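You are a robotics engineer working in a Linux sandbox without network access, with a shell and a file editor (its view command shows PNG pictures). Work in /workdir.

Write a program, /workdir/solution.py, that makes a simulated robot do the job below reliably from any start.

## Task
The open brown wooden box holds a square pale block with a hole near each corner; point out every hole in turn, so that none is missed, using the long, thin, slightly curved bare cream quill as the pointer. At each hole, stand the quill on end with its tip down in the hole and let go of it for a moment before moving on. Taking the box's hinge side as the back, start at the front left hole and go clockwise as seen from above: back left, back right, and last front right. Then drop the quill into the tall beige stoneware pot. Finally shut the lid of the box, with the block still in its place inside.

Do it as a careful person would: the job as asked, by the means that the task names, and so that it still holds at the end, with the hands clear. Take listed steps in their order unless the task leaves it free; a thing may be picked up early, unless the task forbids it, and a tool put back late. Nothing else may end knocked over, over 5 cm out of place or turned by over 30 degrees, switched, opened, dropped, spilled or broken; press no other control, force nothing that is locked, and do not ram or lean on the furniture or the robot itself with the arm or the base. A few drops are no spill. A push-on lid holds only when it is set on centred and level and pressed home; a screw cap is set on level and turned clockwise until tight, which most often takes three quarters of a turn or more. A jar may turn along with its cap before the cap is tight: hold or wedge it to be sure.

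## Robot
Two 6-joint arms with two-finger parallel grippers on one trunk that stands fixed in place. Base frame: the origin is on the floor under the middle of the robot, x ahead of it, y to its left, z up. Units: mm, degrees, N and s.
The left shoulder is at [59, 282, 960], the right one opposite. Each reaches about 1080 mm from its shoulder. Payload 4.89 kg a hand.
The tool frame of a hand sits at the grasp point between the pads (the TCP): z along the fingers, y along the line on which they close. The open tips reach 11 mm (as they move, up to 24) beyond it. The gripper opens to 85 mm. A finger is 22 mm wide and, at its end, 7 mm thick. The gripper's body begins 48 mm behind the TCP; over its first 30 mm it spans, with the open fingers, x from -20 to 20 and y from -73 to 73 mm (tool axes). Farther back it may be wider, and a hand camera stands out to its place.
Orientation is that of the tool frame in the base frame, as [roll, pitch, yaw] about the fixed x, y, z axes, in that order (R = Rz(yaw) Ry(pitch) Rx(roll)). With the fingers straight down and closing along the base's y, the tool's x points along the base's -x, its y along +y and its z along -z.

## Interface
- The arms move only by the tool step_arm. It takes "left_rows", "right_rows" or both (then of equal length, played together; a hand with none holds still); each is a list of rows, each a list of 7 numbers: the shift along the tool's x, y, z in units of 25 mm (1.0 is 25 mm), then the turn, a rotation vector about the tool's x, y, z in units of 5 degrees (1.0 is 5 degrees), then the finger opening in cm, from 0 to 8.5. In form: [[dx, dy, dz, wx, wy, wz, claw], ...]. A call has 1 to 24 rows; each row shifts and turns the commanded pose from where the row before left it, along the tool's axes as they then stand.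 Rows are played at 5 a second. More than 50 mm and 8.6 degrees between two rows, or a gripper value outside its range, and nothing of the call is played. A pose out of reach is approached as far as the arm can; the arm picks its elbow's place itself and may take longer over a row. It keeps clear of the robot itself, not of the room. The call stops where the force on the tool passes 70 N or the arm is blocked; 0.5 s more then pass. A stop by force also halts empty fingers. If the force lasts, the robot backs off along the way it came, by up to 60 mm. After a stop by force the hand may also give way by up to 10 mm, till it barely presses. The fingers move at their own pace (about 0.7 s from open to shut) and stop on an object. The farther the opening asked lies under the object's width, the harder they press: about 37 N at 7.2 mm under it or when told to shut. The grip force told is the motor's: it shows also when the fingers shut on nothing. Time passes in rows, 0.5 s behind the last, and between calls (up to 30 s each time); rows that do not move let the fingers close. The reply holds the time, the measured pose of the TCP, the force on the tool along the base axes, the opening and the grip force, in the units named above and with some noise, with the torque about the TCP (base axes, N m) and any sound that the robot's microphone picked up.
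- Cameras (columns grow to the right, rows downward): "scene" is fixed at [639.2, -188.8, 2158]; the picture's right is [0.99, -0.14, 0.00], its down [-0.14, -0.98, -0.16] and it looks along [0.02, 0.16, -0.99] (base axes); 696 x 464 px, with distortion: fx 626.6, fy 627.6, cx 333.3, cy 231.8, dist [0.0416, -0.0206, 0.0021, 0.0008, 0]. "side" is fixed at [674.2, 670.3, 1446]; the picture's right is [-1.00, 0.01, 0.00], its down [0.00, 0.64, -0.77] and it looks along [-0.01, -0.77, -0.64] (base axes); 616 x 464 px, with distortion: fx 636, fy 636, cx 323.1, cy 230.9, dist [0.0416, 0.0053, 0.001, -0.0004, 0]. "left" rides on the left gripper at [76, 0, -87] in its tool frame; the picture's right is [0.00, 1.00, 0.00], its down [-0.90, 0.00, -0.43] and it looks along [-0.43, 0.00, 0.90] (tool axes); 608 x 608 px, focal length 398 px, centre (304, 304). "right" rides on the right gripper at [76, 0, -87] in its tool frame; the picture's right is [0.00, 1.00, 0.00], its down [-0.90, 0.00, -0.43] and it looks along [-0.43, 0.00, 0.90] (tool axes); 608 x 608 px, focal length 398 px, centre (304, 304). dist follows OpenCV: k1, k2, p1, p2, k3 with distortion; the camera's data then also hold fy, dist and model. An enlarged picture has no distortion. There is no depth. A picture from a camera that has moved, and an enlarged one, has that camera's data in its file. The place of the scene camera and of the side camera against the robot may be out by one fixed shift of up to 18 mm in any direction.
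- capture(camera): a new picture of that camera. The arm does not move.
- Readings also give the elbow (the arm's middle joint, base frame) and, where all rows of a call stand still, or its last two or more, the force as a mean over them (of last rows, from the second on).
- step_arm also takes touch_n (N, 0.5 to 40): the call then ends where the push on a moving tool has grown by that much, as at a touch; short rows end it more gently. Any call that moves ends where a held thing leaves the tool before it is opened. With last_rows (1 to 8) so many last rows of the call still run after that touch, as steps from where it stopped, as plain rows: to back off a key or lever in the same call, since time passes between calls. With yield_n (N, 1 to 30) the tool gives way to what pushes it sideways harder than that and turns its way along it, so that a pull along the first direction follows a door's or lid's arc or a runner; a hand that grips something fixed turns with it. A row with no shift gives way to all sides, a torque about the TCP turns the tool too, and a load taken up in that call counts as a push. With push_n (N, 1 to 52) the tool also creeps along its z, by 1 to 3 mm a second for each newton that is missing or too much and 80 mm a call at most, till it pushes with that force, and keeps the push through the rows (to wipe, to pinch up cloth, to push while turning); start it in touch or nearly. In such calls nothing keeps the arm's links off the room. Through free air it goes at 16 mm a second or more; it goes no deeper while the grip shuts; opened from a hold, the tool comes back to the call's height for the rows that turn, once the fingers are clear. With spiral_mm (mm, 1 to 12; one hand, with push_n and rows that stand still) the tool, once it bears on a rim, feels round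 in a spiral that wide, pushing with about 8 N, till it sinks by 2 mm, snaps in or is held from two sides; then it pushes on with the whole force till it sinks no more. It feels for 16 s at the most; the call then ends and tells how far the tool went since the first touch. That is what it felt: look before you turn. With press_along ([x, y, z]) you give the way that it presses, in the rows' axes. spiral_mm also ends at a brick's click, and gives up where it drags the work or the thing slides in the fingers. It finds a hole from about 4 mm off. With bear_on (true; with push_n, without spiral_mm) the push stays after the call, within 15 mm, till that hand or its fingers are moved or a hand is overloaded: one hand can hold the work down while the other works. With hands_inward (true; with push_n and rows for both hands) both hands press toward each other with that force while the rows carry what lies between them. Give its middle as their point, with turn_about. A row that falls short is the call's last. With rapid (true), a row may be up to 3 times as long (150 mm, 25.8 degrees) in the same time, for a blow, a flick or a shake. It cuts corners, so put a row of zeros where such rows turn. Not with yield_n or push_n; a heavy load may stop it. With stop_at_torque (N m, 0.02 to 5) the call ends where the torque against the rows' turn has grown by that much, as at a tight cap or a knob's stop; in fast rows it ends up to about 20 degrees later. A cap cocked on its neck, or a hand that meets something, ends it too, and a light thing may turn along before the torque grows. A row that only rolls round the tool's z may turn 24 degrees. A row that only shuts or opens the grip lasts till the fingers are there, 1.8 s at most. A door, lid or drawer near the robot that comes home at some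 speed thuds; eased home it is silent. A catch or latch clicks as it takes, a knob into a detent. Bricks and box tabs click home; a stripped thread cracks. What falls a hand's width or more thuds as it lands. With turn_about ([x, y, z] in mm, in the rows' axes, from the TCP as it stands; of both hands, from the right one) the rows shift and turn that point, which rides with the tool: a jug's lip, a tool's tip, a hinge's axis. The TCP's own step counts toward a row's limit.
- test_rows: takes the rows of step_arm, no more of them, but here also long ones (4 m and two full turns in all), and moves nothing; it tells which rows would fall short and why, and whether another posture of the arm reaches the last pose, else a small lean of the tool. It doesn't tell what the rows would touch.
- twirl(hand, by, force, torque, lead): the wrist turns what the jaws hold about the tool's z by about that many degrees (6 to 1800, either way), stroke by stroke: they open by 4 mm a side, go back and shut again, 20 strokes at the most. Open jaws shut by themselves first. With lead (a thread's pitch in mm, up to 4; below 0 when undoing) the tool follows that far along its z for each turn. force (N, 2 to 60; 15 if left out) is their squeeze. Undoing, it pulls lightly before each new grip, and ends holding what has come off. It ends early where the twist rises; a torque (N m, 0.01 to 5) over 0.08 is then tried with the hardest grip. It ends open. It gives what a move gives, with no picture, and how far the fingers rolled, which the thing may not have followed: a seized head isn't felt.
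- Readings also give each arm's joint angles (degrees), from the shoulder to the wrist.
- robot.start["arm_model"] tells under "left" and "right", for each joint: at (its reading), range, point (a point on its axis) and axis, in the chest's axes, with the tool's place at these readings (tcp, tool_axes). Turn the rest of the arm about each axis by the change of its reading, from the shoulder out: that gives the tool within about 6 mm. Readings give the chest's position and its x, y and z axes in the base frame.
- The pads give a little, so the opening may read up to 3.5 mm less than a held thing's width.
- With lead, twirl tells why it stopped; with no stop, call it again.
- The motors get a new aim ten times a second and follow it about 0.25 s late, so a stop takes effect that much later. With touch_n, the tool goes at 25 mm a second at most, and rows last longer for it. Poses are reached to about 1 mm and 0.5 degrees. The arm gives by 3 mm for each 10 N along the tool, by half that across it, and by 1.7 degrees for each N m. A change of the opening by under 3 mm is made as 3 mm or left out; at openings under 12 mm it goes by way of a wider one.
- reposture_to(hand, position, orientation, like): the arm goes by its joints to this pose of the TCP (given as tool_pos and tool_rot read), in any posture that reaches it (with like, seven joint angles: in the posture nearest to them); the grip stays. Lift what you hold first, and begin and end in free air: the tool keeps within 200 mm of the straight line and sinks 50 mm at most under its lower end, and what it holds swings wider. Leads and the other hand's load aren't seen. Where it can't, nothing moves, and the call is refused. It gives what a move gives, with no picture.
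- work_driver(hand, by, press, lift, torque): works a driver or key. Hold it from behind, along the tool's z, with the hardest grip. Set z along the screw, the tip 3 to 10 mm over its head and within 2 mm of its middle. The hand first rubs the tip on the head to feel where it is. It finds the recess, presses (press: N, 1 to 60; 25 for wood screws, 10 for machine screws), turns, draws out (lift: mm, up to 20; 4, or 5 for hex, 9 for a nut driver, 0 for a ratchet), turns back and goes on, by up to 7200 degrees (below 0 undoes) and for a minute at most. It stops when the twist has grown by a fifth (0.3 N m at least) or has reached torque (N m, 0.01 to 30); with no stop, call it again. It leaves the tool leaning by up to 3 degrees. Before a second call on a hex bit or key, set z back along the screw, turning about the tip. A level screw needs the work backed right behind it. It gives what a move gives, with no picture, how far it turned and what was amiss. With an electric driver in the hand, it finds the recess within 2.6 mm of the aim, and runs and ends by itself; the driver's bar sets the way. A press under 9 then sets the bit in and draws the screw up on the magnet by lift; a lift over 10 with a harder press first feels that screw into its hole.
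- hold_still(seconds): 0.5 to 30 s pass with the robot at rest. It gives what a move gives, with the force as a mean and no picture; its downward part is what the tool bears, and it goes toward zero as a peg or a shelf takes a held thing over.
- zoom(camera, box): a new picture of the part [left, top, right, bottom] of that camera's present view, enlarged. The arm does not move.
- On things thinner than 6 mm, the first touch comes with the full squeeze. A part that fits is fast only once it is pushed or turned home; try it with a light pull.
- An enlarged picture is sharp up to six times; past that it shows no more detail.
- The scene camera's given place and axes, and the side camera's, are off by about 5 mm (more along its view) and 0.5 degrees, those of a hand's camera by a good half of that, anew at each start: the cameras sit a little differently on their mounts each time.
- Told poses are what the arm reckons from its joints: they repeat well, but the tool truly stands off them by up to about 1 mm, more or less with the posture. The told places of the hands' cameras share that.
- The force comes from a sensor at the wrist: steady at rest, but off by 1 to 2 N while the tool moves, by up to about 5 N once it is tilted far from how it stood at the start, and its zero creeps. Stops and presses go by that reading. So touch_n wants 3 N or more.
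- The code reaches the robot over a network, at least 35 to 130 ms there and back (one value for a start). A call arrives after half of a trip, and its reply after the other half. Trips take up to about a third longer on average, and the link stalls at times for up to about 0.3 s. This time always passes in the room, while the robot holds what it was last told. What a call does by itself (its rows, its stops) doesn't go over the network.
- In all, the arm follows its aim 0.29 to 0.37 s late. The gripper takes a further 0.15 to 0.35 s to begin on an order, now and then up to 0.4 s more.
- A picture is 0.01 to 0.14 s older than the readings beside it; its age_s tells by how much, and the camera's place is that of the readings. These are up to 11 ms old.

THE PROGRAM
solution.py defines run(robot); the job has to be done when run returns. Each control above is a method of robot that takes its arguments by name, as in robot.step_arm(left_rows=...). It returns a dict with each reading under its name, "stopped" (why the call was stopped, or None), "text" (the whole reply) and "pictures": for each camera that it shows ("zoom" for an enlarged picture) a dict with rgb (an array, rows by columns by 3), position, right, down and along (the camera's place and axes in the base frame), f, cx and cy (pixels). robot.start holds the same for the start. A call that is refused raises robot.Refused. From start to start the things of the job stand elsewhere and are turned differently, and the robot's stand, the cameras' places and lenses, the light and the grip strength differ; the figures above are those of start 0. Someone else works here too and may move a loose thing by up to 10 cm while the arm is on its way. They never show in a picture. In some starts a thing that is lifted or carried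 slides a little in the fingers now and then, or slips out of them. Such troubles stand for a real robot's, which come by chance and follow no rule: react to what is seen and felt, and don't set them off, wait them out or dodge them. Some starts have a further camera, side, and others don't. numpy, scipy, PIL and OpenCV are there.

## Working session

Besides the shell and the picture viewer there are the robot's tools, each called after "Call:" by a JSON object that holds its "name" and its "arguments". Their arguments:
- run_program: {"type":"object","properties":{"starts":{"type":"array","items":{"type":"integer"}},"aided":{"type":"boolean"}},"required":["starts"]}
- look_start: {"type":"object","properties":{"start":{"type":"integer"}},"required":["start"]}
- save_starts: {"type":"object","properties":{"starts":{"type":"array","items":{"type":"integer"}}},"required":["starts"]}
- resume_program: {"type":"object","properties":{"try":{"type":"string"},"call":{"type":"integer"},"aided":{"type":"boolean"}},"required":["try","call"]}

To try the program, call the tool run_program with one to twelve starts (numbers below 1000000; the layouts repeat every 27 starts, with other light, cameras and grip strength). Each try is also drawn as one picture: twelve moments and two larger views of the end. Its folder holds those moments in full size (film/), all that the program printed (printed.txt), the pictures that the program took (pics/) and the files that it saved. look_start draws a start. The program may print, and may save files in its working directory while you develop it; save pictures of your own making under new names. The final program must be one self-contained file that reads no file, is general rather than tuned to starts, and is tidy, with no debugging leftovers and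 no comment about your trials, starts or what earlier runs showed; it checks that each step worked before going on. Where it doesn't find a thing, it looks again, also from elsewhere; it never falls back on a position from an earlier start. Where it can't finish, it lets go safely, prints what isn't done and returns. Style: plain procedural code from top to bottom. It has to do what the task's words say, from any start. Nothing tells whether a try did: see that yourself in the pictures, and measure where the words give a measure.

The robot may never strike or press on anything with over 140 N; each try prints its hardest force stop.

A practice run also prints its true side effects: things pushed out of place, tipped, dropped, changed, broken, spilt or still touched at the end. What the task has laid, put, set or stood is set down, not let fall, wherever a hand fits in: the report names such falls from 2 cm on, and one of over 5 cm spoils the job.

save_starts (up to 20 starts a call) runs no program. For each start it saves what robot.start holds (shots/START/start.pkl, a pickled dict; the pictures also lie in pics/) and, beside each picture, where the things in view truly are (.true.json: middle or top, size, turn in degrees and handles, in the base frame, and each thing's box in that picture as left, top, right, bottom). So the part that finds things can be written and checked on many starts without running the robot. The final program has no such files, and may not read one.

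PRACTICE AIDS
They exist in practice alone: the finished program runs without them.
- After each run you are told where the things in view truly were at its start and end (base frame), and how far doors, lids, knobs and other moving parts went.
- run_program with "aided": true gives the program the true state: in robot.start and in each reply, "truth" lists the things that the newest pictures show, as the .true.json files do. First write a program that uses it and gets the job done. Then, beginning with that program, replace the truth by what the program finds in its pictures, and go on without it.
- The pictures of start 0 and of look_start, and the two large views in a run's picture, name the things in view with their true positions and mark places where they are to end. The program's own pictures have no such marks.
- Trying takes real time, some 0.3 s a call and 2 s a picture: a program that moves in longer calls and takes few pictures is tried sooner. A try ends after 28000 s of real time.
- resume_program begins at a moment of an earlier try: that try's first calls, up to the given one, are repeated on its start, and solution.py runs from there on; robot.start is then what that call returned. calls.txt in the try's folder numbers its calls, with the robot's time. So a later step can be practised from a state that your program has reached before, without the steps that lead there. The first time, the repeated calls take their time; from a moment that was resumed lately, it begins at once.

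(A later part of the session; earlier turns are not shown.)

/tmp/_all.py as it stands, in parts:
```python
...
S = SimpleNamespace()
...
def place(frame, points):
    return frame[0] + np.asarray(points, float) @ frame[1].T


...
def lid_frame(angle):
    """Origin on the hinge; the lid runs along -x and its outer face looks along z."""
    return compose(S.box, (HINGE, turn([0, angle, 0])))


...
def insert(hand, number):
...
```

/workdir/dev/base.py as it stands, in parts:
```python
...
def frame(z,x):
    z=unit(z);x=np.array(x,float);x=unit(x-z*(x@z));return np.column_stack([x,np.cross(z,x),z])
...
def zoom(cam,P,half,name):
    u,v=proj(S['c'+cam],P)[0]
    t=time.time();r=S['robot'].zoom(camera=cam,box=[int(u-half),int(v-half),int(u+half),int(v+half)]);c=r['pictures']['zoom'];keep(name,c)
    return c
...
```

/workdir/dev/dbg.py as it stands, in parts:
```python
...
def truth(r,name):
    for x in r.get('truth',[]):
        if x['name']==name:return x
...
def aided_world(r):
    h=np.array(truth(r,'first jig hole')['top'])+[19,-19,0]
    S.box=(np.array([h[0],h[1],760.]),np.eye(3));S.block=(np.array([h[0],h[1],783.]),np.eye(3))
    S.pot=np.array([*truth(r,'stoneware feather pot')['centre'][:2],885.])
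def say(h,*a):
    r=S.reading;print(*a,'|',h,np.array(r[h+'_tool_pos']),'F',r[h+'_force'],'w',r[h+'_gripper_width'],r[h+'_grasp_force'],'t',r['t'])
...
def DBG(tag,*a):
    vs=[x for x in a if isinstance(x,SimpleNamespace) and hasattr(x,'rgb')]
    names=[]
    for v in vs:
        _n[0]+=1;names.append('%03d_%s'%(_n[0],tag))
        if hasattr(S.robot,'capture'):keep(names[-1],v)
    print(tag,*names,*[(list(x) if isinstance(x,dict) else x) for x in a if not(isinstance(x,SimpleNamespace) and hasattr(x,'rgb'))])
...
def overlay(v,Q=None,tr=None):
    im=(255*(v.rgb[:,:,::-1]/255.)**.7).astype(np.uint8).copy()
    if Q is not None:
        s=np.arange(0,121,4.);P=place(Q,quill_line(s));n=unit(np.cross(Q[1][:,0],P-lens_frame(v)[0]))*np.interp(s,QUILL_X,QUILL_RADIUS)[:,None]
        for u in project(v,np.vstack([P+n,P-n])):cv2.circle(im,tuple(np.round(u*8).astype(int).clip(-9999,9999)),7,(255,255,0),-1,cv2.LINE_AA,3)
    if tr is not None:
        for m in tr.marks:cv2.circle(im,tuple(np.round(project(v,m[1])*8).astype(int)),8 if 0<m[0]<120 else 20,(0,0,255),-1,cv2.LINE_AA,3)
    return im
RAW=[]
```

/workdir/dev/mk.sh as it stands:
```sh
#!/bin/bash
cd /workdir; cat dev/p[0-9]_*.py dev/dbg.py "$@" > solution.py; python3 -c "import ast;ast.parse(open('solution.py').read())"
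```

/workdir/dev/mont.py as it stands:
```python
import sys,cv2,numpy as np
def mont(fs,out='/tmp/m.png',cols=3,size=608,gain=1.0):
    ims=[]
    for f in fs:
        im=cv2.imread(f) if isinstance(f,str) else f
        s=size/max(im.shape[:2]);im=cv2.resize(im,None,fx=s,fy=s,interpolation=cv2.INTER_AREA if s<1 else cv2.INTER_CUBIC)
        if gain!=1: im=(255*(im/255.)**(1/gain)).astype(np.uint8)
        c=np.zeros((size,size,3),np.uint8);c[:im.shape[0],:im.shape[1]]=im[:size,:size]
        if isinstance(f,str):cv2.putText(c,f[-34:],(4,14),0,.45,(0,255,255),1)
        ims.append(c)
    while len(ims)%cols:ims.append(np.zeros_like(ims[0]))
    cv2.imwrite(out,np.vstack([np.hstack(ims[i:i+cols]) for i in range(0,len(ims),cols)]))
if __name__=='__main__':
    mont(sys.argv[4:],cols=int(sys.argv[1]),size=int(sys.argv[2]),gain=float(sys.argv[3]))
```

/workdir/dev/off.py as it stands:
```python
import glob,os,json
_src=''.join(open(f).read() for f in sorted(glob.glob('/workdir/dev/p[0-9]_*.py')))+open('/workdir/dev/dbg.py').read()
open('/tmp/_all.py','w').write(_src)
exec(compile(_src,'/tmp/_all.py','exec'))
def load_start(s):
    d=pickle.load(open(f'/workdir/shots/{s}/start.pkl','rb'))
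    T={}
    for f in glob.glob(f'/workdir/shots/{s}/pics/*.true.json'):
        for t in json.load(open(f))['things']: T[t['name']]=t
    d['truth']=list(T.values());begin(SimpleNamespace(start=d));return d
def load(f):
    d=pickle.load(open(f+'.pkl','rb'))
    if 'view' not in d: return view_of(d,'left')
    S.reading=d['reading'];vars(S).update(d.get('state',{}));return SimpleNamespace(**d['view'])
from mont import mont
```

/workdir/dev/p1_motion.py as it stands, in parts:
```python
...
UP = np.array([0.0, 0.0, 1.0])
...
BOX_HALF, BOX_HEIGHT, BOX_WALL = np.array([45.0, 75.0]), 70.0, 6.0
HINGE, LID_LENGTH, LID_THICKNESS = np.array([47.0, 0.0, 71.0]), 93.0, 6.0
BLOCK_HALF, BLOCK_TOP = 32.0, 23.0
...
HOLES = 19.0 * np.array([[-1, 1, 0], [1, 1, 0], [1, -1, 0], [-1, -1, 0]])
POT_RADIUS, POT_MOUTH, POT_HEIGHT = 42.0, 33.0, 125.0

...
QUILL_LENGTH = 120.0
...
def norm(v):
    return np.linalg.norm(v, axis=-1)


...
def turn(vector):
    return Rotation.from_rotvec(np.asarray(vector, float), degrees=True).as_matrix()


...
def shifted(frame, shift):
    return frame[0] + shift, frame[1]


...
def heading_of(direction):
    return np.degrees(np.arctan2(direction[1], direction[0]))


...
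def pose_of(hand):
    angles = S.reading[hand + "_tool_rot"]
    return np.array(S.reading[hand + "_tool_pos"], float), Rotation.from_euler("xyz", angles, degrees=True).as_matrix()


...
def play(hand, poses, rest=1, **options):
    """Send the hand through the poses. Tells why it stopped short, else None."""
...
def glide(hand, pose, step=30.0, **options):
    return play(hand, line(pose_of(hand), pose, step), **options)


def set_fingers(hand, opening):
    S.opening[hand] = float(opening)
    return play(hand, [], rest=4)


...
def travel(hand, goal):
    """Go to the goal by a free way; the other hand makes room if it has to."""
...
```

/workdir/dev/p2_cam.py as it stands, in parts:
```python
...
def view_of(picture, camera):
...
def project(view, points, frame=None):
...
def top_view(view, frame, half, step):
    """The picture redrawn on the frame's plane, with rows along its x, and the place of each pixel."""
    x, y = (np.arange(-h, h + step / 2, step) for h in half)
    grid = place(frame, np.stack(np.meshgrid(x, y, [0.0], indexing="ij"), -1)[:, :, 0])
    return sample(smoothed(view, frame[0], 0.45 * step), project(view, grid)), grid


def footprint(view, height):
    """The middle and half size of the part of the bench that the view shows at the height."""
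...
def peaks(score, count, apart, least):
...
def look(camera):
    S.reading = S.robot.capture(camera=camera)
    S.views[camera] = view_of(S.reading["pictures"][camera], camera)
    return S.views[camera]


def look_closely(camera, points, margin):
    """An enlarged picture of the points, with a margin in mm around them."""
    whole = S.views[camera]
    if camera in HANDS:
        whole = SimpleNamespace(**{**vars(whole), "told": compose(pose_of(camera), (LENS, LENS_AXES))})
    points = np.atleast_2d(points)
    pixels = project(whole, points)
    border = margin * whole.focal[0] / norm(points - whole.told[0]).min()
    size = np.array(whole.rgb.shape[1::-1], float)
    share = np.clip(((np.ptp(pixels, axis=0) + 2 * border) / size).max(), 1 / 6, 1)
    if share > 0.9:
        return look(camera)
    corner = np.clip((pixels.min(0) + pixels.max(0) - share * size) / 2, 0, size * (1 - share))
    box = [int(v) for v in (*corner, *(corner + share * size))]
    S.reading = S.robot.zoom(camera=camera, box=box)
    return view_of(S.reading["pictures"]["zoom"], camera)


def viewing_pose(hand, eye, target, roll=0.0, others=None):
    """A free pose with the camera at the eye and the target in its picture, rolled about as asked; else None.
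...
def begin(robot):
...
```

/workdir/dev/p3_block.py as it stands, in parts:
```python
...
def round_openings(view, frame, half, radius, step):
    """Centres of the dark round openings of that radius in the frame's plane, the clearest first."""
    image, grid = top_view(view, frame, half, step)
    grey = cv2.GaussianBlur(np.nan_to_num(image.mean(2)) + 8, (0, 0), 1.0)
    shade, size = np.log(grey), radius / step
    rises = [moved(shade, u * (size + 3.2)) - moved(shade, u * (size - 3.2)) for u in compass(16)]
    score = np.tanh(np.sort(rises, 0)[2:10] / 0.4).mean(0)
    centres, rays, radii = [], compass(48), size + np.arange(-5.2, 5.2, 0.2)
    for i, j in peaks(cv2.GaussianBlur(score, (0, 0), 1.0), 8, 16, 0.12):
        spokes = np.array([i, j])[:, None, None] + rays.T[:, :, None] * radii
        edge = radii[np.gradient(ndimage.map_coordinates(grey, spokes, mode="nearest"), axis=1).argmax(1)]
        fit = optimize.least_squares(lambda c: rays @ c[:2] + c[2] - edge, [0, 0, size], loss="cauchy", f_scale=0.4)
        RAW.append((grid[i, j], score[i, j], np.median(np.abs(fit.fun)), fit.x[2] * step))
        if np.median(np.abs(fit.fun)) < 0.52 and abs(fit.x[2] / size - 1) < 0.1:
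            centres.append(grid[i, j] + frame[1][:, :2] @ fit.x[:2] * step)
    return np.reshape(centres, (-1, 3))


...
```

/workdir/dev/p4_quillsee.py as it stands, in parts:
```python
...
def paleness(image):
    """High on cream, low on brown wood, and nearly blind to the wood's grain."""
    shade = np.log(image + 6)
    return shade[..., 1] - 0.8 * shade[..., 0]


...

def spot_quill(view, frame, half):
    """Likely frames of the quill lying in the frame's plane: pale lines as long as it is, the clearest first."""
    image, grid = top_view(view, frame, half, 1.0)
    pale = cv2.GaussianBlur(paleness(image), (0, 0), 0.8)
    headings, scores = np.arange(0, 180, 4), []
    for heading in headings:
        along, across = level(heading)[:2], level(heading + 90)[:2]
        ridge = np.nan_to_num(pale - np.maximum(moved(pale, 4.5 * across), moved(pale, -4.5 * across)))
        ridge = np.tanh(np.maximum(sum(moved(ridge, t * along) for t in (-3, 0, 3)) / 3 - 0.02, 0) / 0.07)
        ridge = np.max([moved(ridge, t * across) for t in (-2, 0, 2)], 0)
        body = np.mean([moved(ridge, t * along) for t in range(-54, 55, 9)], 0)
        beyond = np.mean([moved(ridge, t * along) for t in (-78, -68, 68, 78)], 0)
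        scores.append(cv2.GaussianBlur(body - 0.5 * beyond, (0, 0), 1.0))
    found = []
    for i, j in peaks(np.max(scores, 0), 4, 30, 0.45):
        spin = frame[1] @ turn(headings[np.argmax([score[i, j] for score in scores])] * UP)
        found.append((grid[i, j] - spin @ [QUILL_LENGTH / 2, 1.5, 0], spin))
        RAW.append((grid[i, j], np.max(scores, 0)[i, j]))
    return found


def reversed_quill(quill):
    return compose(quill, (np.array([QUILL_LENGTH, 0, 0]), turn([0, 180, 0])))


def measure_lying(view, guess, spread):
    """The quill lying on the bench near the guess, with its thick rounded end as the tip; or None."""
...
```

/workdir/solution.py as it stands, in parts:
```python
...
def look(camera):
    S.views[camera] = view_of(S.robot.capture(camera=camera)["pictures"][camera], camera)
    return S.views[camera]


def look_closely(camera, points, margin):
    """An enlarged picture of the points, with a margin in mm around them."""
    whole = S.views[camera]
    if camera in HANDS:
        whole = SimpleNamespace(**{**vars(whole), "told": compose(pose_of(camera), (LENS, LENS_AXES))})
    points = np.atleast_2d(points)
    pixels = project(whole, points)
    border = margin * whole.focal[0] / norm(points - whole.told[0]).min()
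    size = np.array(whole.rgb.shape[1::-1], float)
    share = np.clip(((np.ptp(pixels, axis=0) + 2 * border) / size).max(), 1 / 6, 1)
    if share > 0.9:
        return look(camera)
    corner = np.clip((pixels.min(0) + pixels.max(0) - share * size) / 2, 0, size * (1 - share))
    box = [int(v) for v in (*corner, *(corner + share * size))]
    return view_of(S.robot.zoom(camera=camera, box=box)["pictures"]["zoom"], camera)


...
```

```bash
cd /workdir; sed -i 's/POT_RADIUS, POT_MOUTH, POT_HEIGHT = 42.0, 33.0, 125.0/POT_RADIUS, POT_MOUTH, POT_HEIGHT = 42.0, 32.0, 125.0/' dev/p1_motion.py; sed -i 's/np.median(np.abs(fit.fun)) < 0.52/np.median(np.abs(fit.fun)) < 0.42/' dev/p3_block.py
python3 - <<'E'
p='/workdir/dev/p4_quillsee.py';s=open(p).read()
a=s.index('def spot_quill');b=s.index('def reversed_quill')
s=s[:a]+'''def spot_quill(view, frame, half):
    """Likely frames of the quill lying in the frame's plane: bare pale lines as long as it is, the clearest first."""
    image, grid = top_view(view, frame, half, 1.0)
    pale = cv2.GaussianBlur(paleness(image), (0, 0), 0.8)
    size = int(norm(pale.shape))
    headings, scores = np.arange(0, 180, 4), []
    for heading in headings:
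        matrix = cv2.getRotationMatrix2D((pale.shape[1] / 2, pale.shape[0] / 2), -float(heading), 1)
        matrix[:, 2] += (size - np.array(pale.shape[::-1])) / 2
        strip = cv2.blur(np.nan_to_num(cv2.warpAffine(pale, matrix, (size, size), borderValue=np.nan), nan=2), (1, 7))
        left, right, far_left, far_right = (np.roll(strip, n, 1) for n in (5, -5, 16, -16))
        ridge = np.tanh(np.maximum(strip - np.maximum(left, right) - 0.02, 0) / 0.07)
        vane = np.minimum(np.maximum(np.abs(left - far_left), np.abs(right - far_right)) + np.abs(left - right), 0.2) / 0.2
        body = cv2.blur(cv2.dilate(ridge * (1 - 0.4 * vane), np.ones((1, 5))), (3, 110))
        beyond = cv2.blur(cv2.dilate(ridge, np.ones((1, 7))), (3, 14))
        score = body - 0.3 * (np.roll(beyond, 72, 0) + np.roll(beyond, -72, 0))
        scores.append(cv2.warpAffine(score, matrix, pale.shape[::-1], flags=cv2.WARP_INVERSE_MAP | cv2.INTER_LINEAR))
    found = []
    for i, j in peaks(np.max(scores, 0), 4, 30, 0.45):
        spin = frame[1] @ turn(headings[np.argmax([score[i, j] for score in scores])] * UP)
        found.append((grid[i, j] - spin @ [QUILL_LENGTH / 2, 1.5, 0], spin))
        RAW.append((grid[i, j], np.max(scores, 0)[i, j]))
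    return found


'''+s[b:]
open(p,'w').write(s)
E
cat > /tmp/t.py <<'E'
import sys,time;sys.path.insert(0,'/workdir/dev')
exec(open('/workdir/dev/off.py').read())
for s in (3,8,12,14,17,22):
    d=load_start(s);T=truth(d,'curved long quill');Q=np.array(T['centre'])
    for n in (1,2,3,6):
        v=load(f'runs/012_start{s}/{n:03d}_sv');o=f'{s}/{n} ';t0=time.time()
        RAW.clear();r=spot_quill(v,*footprint(v,762));t1=time.time()
        for g,(p,c) in list(zip(r,RAW))[:3]:
            RAW.clear();q=measure_lying(v,g,(8,7,8,12))
            o+=' | %s%.2f %d %s'%('*' if norm(p-Q)<15 else '',c,RAW[0][0],np.array(RAW[0][2]).round(1))
            if q is not None:o+=' w%s'%RAW[1].round(1)+(' d%.0f'%((heading_of(q[1][:,0])-T['yaw']+90)%360-90) if norm(p-Q)<15 else '')
        print(o,'  %.1fs'%(t1-t0))
E
python3 /tmp/t.py
```

```text
3/1  | *0.88 116 [ 0.2 -0.1] w[-0.3  3.4] d-2 | 0.68 114 [] | 0.62 92 []   1.5s
3/2  | *0.91 116 [ 1.4 -0.3] w[-0.4  4.1] d-2 | 0.69 116 [ 1.3 -0.3] w[-2.2  4.8] | 0.68 116 [-0.] w[-1.   4.2]   1.3s
3/3  | *0.91 116 [ 0.9 -0.3] w[-0.7  4.1] d-2 | 0.69 115 [] | 0.66 89 []   1.4s
3/6  | *0.91 116 [ 0.9 -0.3] w[-0.6  4.1] d-2 | 0.67 90 [] | 0.64 101 [-0.] w[-0.1  4.2]   1.2s
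8/1  | 0.58 116 [0.] w[-2.5  4.7] | 0.55 0 [] | 0.54 88 []   1.4s
8/2  | *0.85 116 [ 0.9 -0.3] w[-1.8  5.6] d-3 | 0.69 115 [-0.3  0.1] w[-2.1  4.8] | 0.57 95 []   1.3s
8/3  | 0.74 114 [0.] w[-1.7  4.4] | *0.67 90 [] | 0.60 106 [-0.] w[-0.6  3.2]   1.3s
8/6  | *0.88 116 [ 1.  -0.3] w[-1.7  5.4] d-3 | 0.69 108 [] | 0.67 115 []   1.2s
12/1  | *0.92 116 [-0.2  0.1] w[1.1 3.2] d-2 | 0.60 89 [] | 0.59 85 []   1.4s
12/2  | *0.90 116 [-2.1  0.2] w[1.1 3.3] d-1 | 0.73 113 [ 0.8 -0.3] w[-1.8  4.7] | 0.60 97 []   1.2s
12/3  | *0.91 98 [-0.] w[1.1 2.9] d-1 | 0.64 73 [] | 0.61 89 []   1.4s
12/6  | 0.63 116 [0.] w[-0.1  4.1] | 0.60 116 [ 0.5 -0.2] w[1.5 2.8] | 0.59 116 [0.] w[-0.5  4.1]   1.0s
14/1  | 0.81 103 [0.] w[0.4 4. ] | 0.68 115 [] | 0.56 76 []   1.2s
14/2  | *0.91 116 [ 2.  -0.2] w[1.2 3.7] d-2 | 0.72 116 [0.] w[-2.  5.] | 0.70 116 [0.] w[-0.6  4.3]   1.1s
14/3  | *0.90 116 [-0.4  0.1] w[1.  3.9] d-2 | 0.73 115 [] | 0.65 102 [0.] w[0.1 4.5]   1.2s
14/6  | *0.90 116 [-0.2  0.1] w[1.  3.9] d-2 | 0.66 102 [0.] w[-0.1  4.6] | 0.64 115 []   1.0s
17/1  | 0.64 116 [-0.] w[-0.4  5. ] | 0.60 112 [-0.] w[-1.4  4.2] | 0.58 38 []   1.2s
17/2  | *0.93 116 [ 0.4 -0.2] w[-1.   4.5] d-2 | 0.70 110 [0.] w[-1.9  5. ] | 0.65 116 [0.] w[-0.2  4. ]   1.2s
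17/3  | *0.91 116 [-0.2  0.1] w[-0.7  4.1] d-2 | 0.73 115 [] | 0.69 96 [0.] w[0.4 4.4]   1.2s
17/6  | *0.93 116 [-0.2  0.1] w[-0.5  4.1] d-2 | 0.75 115 [] | 0.66 103 [0.] w[-0.2  4.6]   1.0s
22/1  | 0.53 97 [0.1] w[-1.4  5.6] | 0.48 59 [-0.] | 0.48 115 []   1.2s
22/2  | *0.93 116 [ 0.1 -0.1] w[-0.6  4.6] d-2 | 0.68 116 [ 1.3 -0.3] w[-2.1  4.7] | 0.65 115 []   1.1s
22/3  | *0.93 116 [ 0.9 -0.3] w[-0.7  4.4] d-2 | 0.67 115 [] | 0.66 116 [0.1] w[-0.   2.9]   1.2s
22/6  | *0.92 116 [ 2.6 -0.1] w[-0.9  4.6] d-2 | 0.67 115 [] | 0.66 90 [0.] w[-0.3  4. ]   1.2s
```

```bash
cd /workdir; cat > /tmp/t.py <<'E'
import sys,time;sys.path.insert(0,'/workdir/dev')
exec(open('/workdir/dev/off.py').read())
d=load_start(0);ims=[]
for f in ('010_start0/016_stand','010_start0/018_grasp','010_start0/017_grasp','010_start0/021_stand','009_start0/019_z70','009_start0/011_pre'):
    v=load('runs/'+f);S.box=(S.block[0]-23*UP,np.eye(3));im=overlay(v)
    def seg(F,a,b,c):
        for u in project(v,place(F,np.linspace(a,b,25))):cv2.circle(im,tuple(np.round(u*8).astype(int).clip(-9999,9999)),7,c,-1,cv2.LINE_AA,3)
    for h,z,c in (((45,75),70,(255,255,0)),((39,69),70,(0,255,0)),((45,75),0,(255,0,255))):
        C=[(h[0]*a,h[1]*b,z) for a,b in((1,1),(1,-1),(-1,-1),(-1,1),(1,1))]
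        for a,b in zip(C,C[1:]):seg(S.box,a,b,c)
    for z,c in((0,(0,0,255)),(6,(0,255,255))):
        C=[(-2,75,z),(-93,75,z),(-93,-75,z),(-2,-75,z),(-2,75,z)]
        for a,b in zip(C,C[1:]):seg(lid_frame(92.1),a,b,c)
    seg(lid_frame(92.1),(-82,0,6),(-82,0,20),(255,255,255))
    ims.append(im)
mont(ims,cols=3,size=608)
E
python3 /tmp/t.py
```

```text
(no output)
```

View /tmp/m.png

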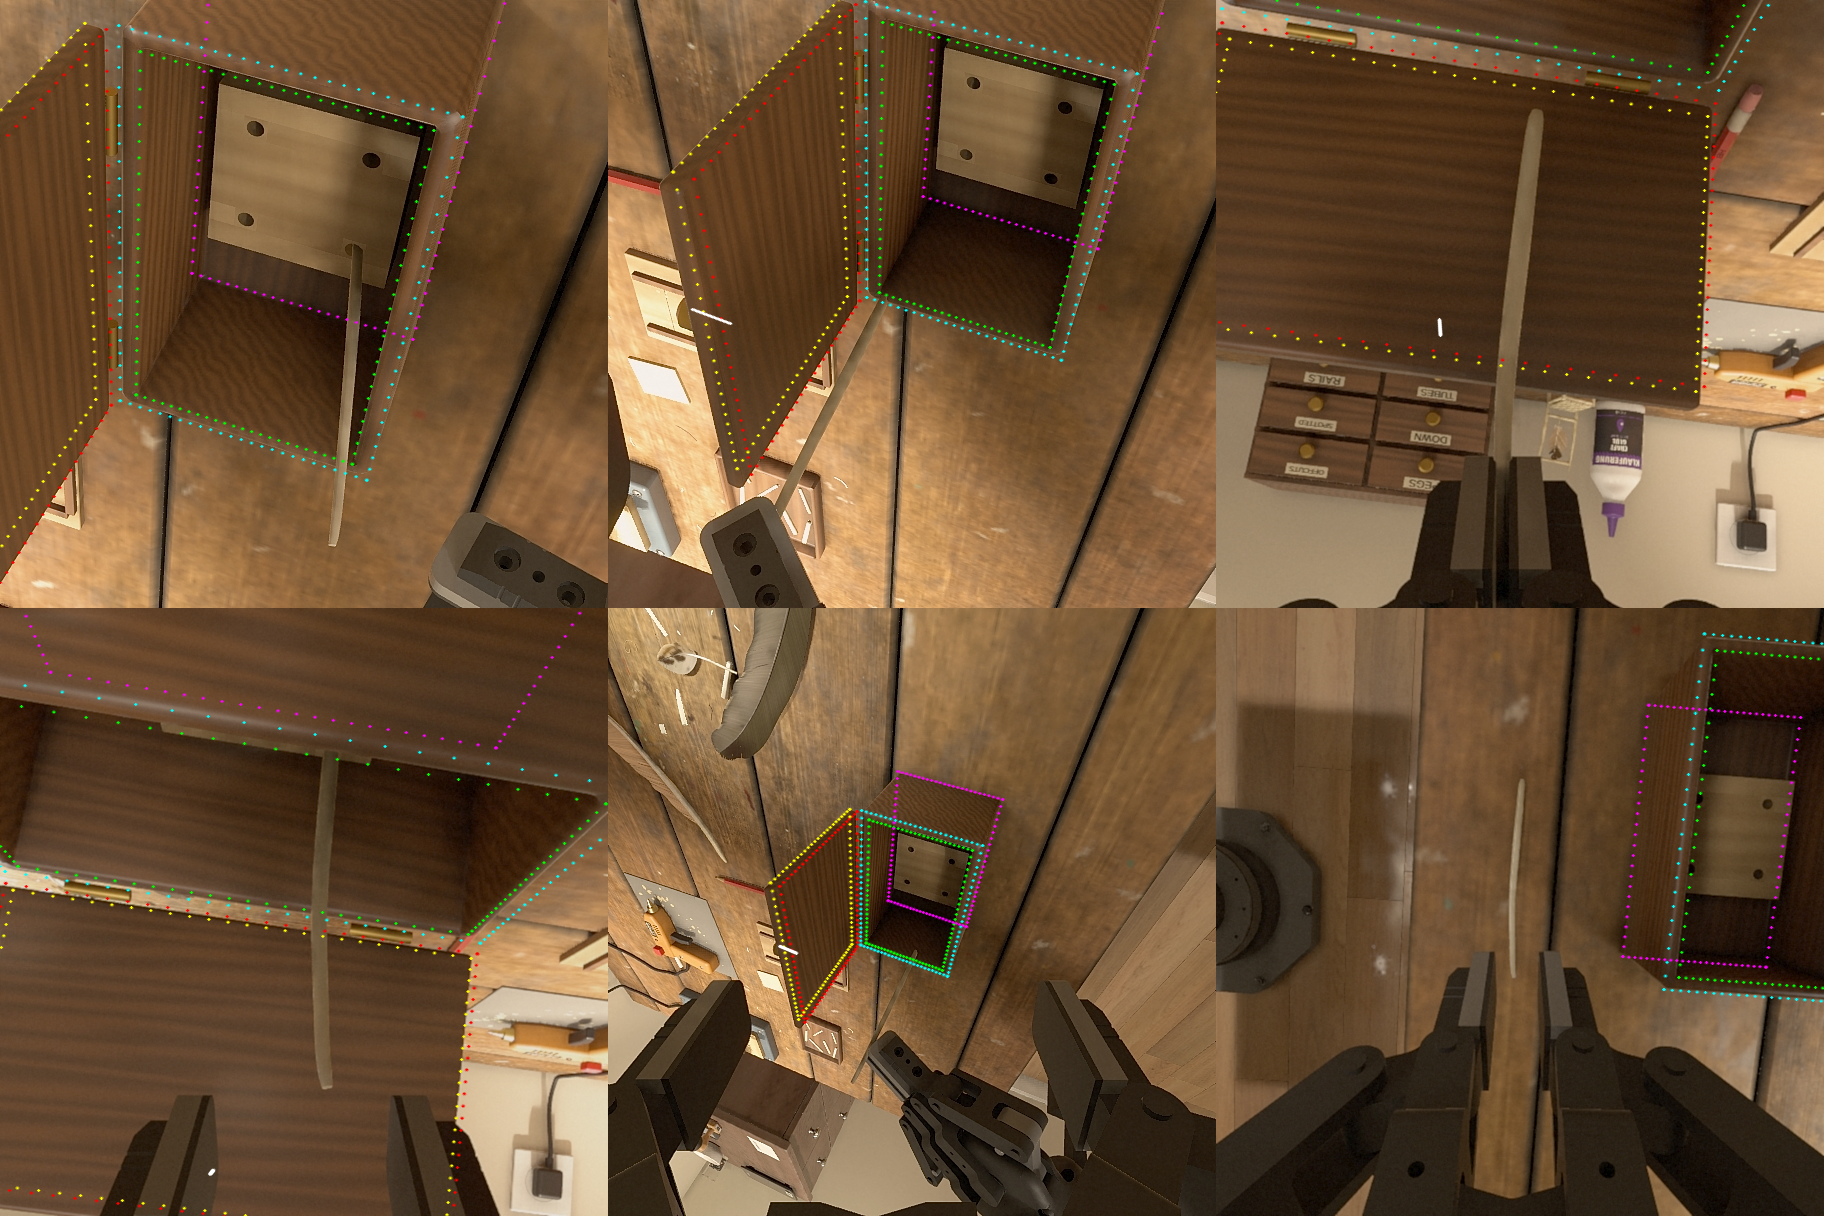

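```bash
cd /workdir; sed -i 's/np.array(\[47.0, 0.0, 71.0\]), 93.0, 6.0/np.array([47.0, 0.0, 71.0]), 98.0, 6.0/' dev/p1_motion.py
cat > /tmp/e2.py <<'E'
def lidnow(c='right'):
    t=truth(S.robot.capture(camera='scene'),'chair box lid');return t and t['now']
def run(robot):
    begin(robot);aided_world(robot.start);S.lid=92.1;h='left'
    K=np.array([-82.7,0,17]);R=turn([0,180,0])
    def at(a):return place(lid_frame(a),K)+[4,0,19],R
    set_fingers(h,30)
    travel('right',viewing_pose('right',S.block[0]+[0,-260,220],S.block[0]+[20,0,90],70))
    DBG('k',look('right'),look_closely('right',place(lid_frame(92),K),25))
    travel(h,shifted(at(92.1),40*UP));DBG('k',look(h));glide(h,at(92.1),step=8,rest=2);say(h,'at',lidnow())
    DBG('k',look_closely('right',place(lid_frame(92),K),35))
    set_fingers(h,10);say(h,'shut',lidnow())
    for a,b in((92,70),(70,45),(45,20)):
        print(play(h,[at(x) for x in np.arange(a-3,b-1,-3)]));say(h,b,lidnow())
    DBG('k',look_closely('right',place(lid_frame(20),K),55))
    set_fingers(h,30);say(h,'open',lidnow());print(S.reading['text'][-200:]);play(h,[],rest=10);print(lidnow())
    set_fingers(h,10);say(h,'shut',lidnow())
    print(play(h,[at(x) for x in np.arange(18,-3,-1)],touch_n=6));say(h,0,lidnow())
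    DBG('k',look_closely('right',place(lid_frame(0),K),55))
    set_fingers(h,30);glide(h,shifted(pose_of(h),80*UP));DBG('k',look(h),look('right'))
E
dev/mk.sh /tmp/e2.py
```

```text
(no output)
```

Call:
{"name": "run_program", "arguments": {"starts": [0], "aided": true}}

```text
start 0: the program crashed; ended at 6 s after 3 calls; force stops 0; side effects: none; picture: runs/013_start0/film.png
truly, at the start (base frame, mm): curved long quill middle [716.0, 117.0, 762.0], turned -86.0 degrees; first jig hole top [811.0, 169.0, 771.0], turned -90.0 degrees; third jig hole top [849.0, 169.0, 771.0], turned -90.0 degrees; fourth jig hole top [849.0, 131.0, 771.0], turned -90.0 degrees; second jig hole top [811.0, 131.0, 771.0], turned -90.0 degrees; stoneware feather pot middle [830.0, -304.0, 822.0], turned -6.0 degrees; chair box lid middle [882.0, 150.0, 882.0], turned to 92.1 degrees (shut 0.0, open 105.0)
truly, at the end (base frame, mm): curved long quill middle [716.0, 117.0, 762.0], turned -86.0 degrees; first jig hole top [811.0, 169.0, 771.0], turned -90.0 degrees; third jig hole top [849.0, 169.0, 771.0], turned -90.0 degrees; fourth jig hole top [849.0, 131.0, 771.0], turned -90.0 degrees; second jig hole top [811.0, 131.0, 771.0], turned -90.0 degrees; stoneware feather pot middle [830.0, -304.0, 822.0], turned -6.0 degrees; chair box lid middle [882.0, 150.0, 882.0], turned to 92.1 degrees (shut 0.0, open 105.0); wooden chair box middle [830.0, 150.0, 795.0], turned -90.0 degrees; four-hole leg jig middle [830.0, 150.0, 774.0], turned -90.0 degrees; dark grey feather middle [982.0, -10.0, 763.0], turned 65.0 degrees; thick quill rail middle [1031.0, 35.0, 762.0], turned -112.0 degrees; small spotted feather middle [1060.0, 24.0, 763.0],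 turned 6.0 degrees; thin clear quill tube middle [1092.0, -1.0, 761.0], turned -54.0 degrees; barred wing feather middle [1069.0, -114.0, 764.0], turned -21.0 degrees; pointed clear quill tube middle [1090.0, 68.0, 762.0], turned -92.0 degrees; tan downy feather middle [1095.0, -88.0, 764.0], turned -12.0 degrees
truly, parts that move: chair box lid turns from 0 (shut) to 105 (open) degrees: 92.1 at the start, 92.1 to 92.1 on the way, 92.1 at the end
Traceback (most recent call last):
  File "solution.py", line 979, in run
    DBG('k',look('right'),look_closely('right',place(lid_frame(92),K),25))
            ~~~~^^^^^^^^^
  File "solution.py", line 451, in look
    S.views[camera] = view_of(S.reading["pictures"][camera], camera)
                      ~~~~~~~^^^^^^^^^^^^^^^^^^^^^^^^^^^^^^^^^^^^^^^
  File "solution.py", line 371, in view_of
    told = compose(pose_of(camera), (LENS, LENS_AXES))
                   ~~~~~~~^^^^^^^^
  File "solution.py", line 171, in pose_of
    angles = S.reading[hand + "_tool_rot"]
             ~~~~~~~~~^^^^^^^^^^^^^^^^^^^^
KeyError: 'right_tool_rot'
```

```bash
cd /workdir; python3 - <<'E'
p='/workdir/dev/p2_cam.py';s=open(p).read()
s=s.replace('''    S.reading = S.robot.capture(camera=camera)
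    S.views[camera] = view_of(S.reading["pictures"][camera], camera)
''','''    S.views[camera] = view_of(S.robot.capture(camera=camera)["pictures"][camera], camera)
''')
s=s.replace('''    S.reading = S.robot.zoom(camera=camera, box=box)
    return view_of(S.reading["pictures"]["zoom"], camera)
''','''    return view_of(S.robot.zoom(camera=camera, box=box)["pictures"]["zoom"], camera)
''')
open(p,'w').write(s)
E
dev/mk.sh /tmp/e2.py
```

```text
(no output)
```

Call:
{"name": "run_program", "arguments": {"starts": [0], "aided": true}}

```text
start 0: the program ran to its end; ended at 38 s after 31 calls; force stops 0; side effects: none; picture: runs/014_start0/film.png
truly, at the start (base frame, mm): curved long quill middle [716.0, 117.0, 762.0], turned -86.0 degrees; first jig hole top [811.0, 169.0, 771.0], turned -90.0 degrees; third jig hole top [849.0, 169.0, 771.0], turned -90.0 degrees; fourth jig hole top [849.0, 131.0, 771.0], turned -90.0 degrees; second jig hole top [811.0, 131.0, 771.0], turned -90.0 degrees; stoneware feather pot middle [830.0, -304.0, 822.0], turned -6.0 degrees; chair box lid middle [882.0, 150.0, 882.0], turned to 92.1 degrees (shut 0.0, open 105.0)
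truly, at the end (base frame, mm): curved long quill middle [716.0, 117.0, 762.0], turned -86.0 degrees; first jig hole top [804.0, 170.0, 771.0], turned -90.0 degrees; third jig hole top [842.0, 170.0, 771.0], turned -90.0 degrees; fourth jig hole top [842.0, 132.0, 771.0], turned -90.0 degrees; second jig hole top [804.0, 132.0, 771.0], turned -90.0 degrees; stoneware feather pot middle [830.0, -304.0, 822.0], turned -6.0 degrees; chair box lid middle [818.0, 151.0, 835.0], turned to -0.0 degrees (shut 0.0, open 105.0); wooden chair box middle [822.0, 151.0, 795.0], turned -90.0 degrees; four-hole leg jig middle [823.0, 151.0, 774.0], turned -90.0 degrees; dark grey feather middle [982.0, -10.0, 763.0], turned 65.0 degrees; thick quill rail middle [1031.0, 35.0, 762.0], turned -112.0 degrees; pencil middle [1025.0, 275.0, 764.0], turned 3.0 degrees; small spotted feather middle [1060.0, 24.0, 763.0], turned 6.0 degrees; thin clear quill tube middle [1092.0, -1.0, 761.0], turned -54.0 degrees; barred wing feather middle [1069.0, -114.0, 764.0], turned -21.0 degrees; pointed clear quill tube middle [1090.0, 68.0, 762.0], turned -92.0 degrees
truly, parts that move: chair box lid turns from 0 (shut) to 105 (open) degrees: 92.1 at the start, -0 to 92.1 on the way, -0 at the end
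k 001_k 002_k
k 003_k
at 92.1 | left [901.5 150.1 931.2] F [0.0, 0.5, -0.1] w 30.4 0.1 t 13.6
k 004_k
shut 92.1 | left [901.5 150.1 931.2] F [-0.2, 0.5, 0.3] w 12.1 18.1 t 15.9
None
70 78.7 | left [870.  149.2 933.7] F [0.2, 0.4, -1.5] w 12.1 17.4 t 18.2
None
45 54.1 | left [835.4 150.2 924.1] F [-1.3, -1.4, 4.1] w 12.1 18.3 t 20.8
None
20 23.3 | left [809.9 150.7 893.3] F [-0.5, 0.7, 0.2] w 12.1 17.1 t 23.3
k 005_k
open -0.0 | left [809.9 150.7 893.2] F [-0.3, 0.6, 0.1] w 29.9 0.1 t 25.6
 [359.1, -356.0, 1256.0]
left joints allow a turn about the tool's z of: [180.0, -160.0]
chest position: [-0.0, -0.1, 960.0]
chest axes: [[1.0, 0.0, 0.0], [0.0, 1.0, 0.0], [0.0, 0.0, 1.0]]
heard: thud
-0.0
shut -0.0 | left [809.9 150.7 893.2] F [-0.4, 0.3, -0.2] w 10.0 0.0 t 30.3
stopped in row 15 (left hand): the force on the tool changed by as much as was asked; the commanded pose now lies on the row's line, as far along as the tool got
0 -0.0 | left [800.5 149.9 877.9] F [-0.7, 0.3, 1.4] w 10.0 0.0 t 34.1
k 006_k
k 007_k 008_k
```

```bash
cd /workdir/runs/014_start0; python3 ../../dev/mont.py 4 430 1.4 00[1-8]_k.png
```

```text
(no output)
```

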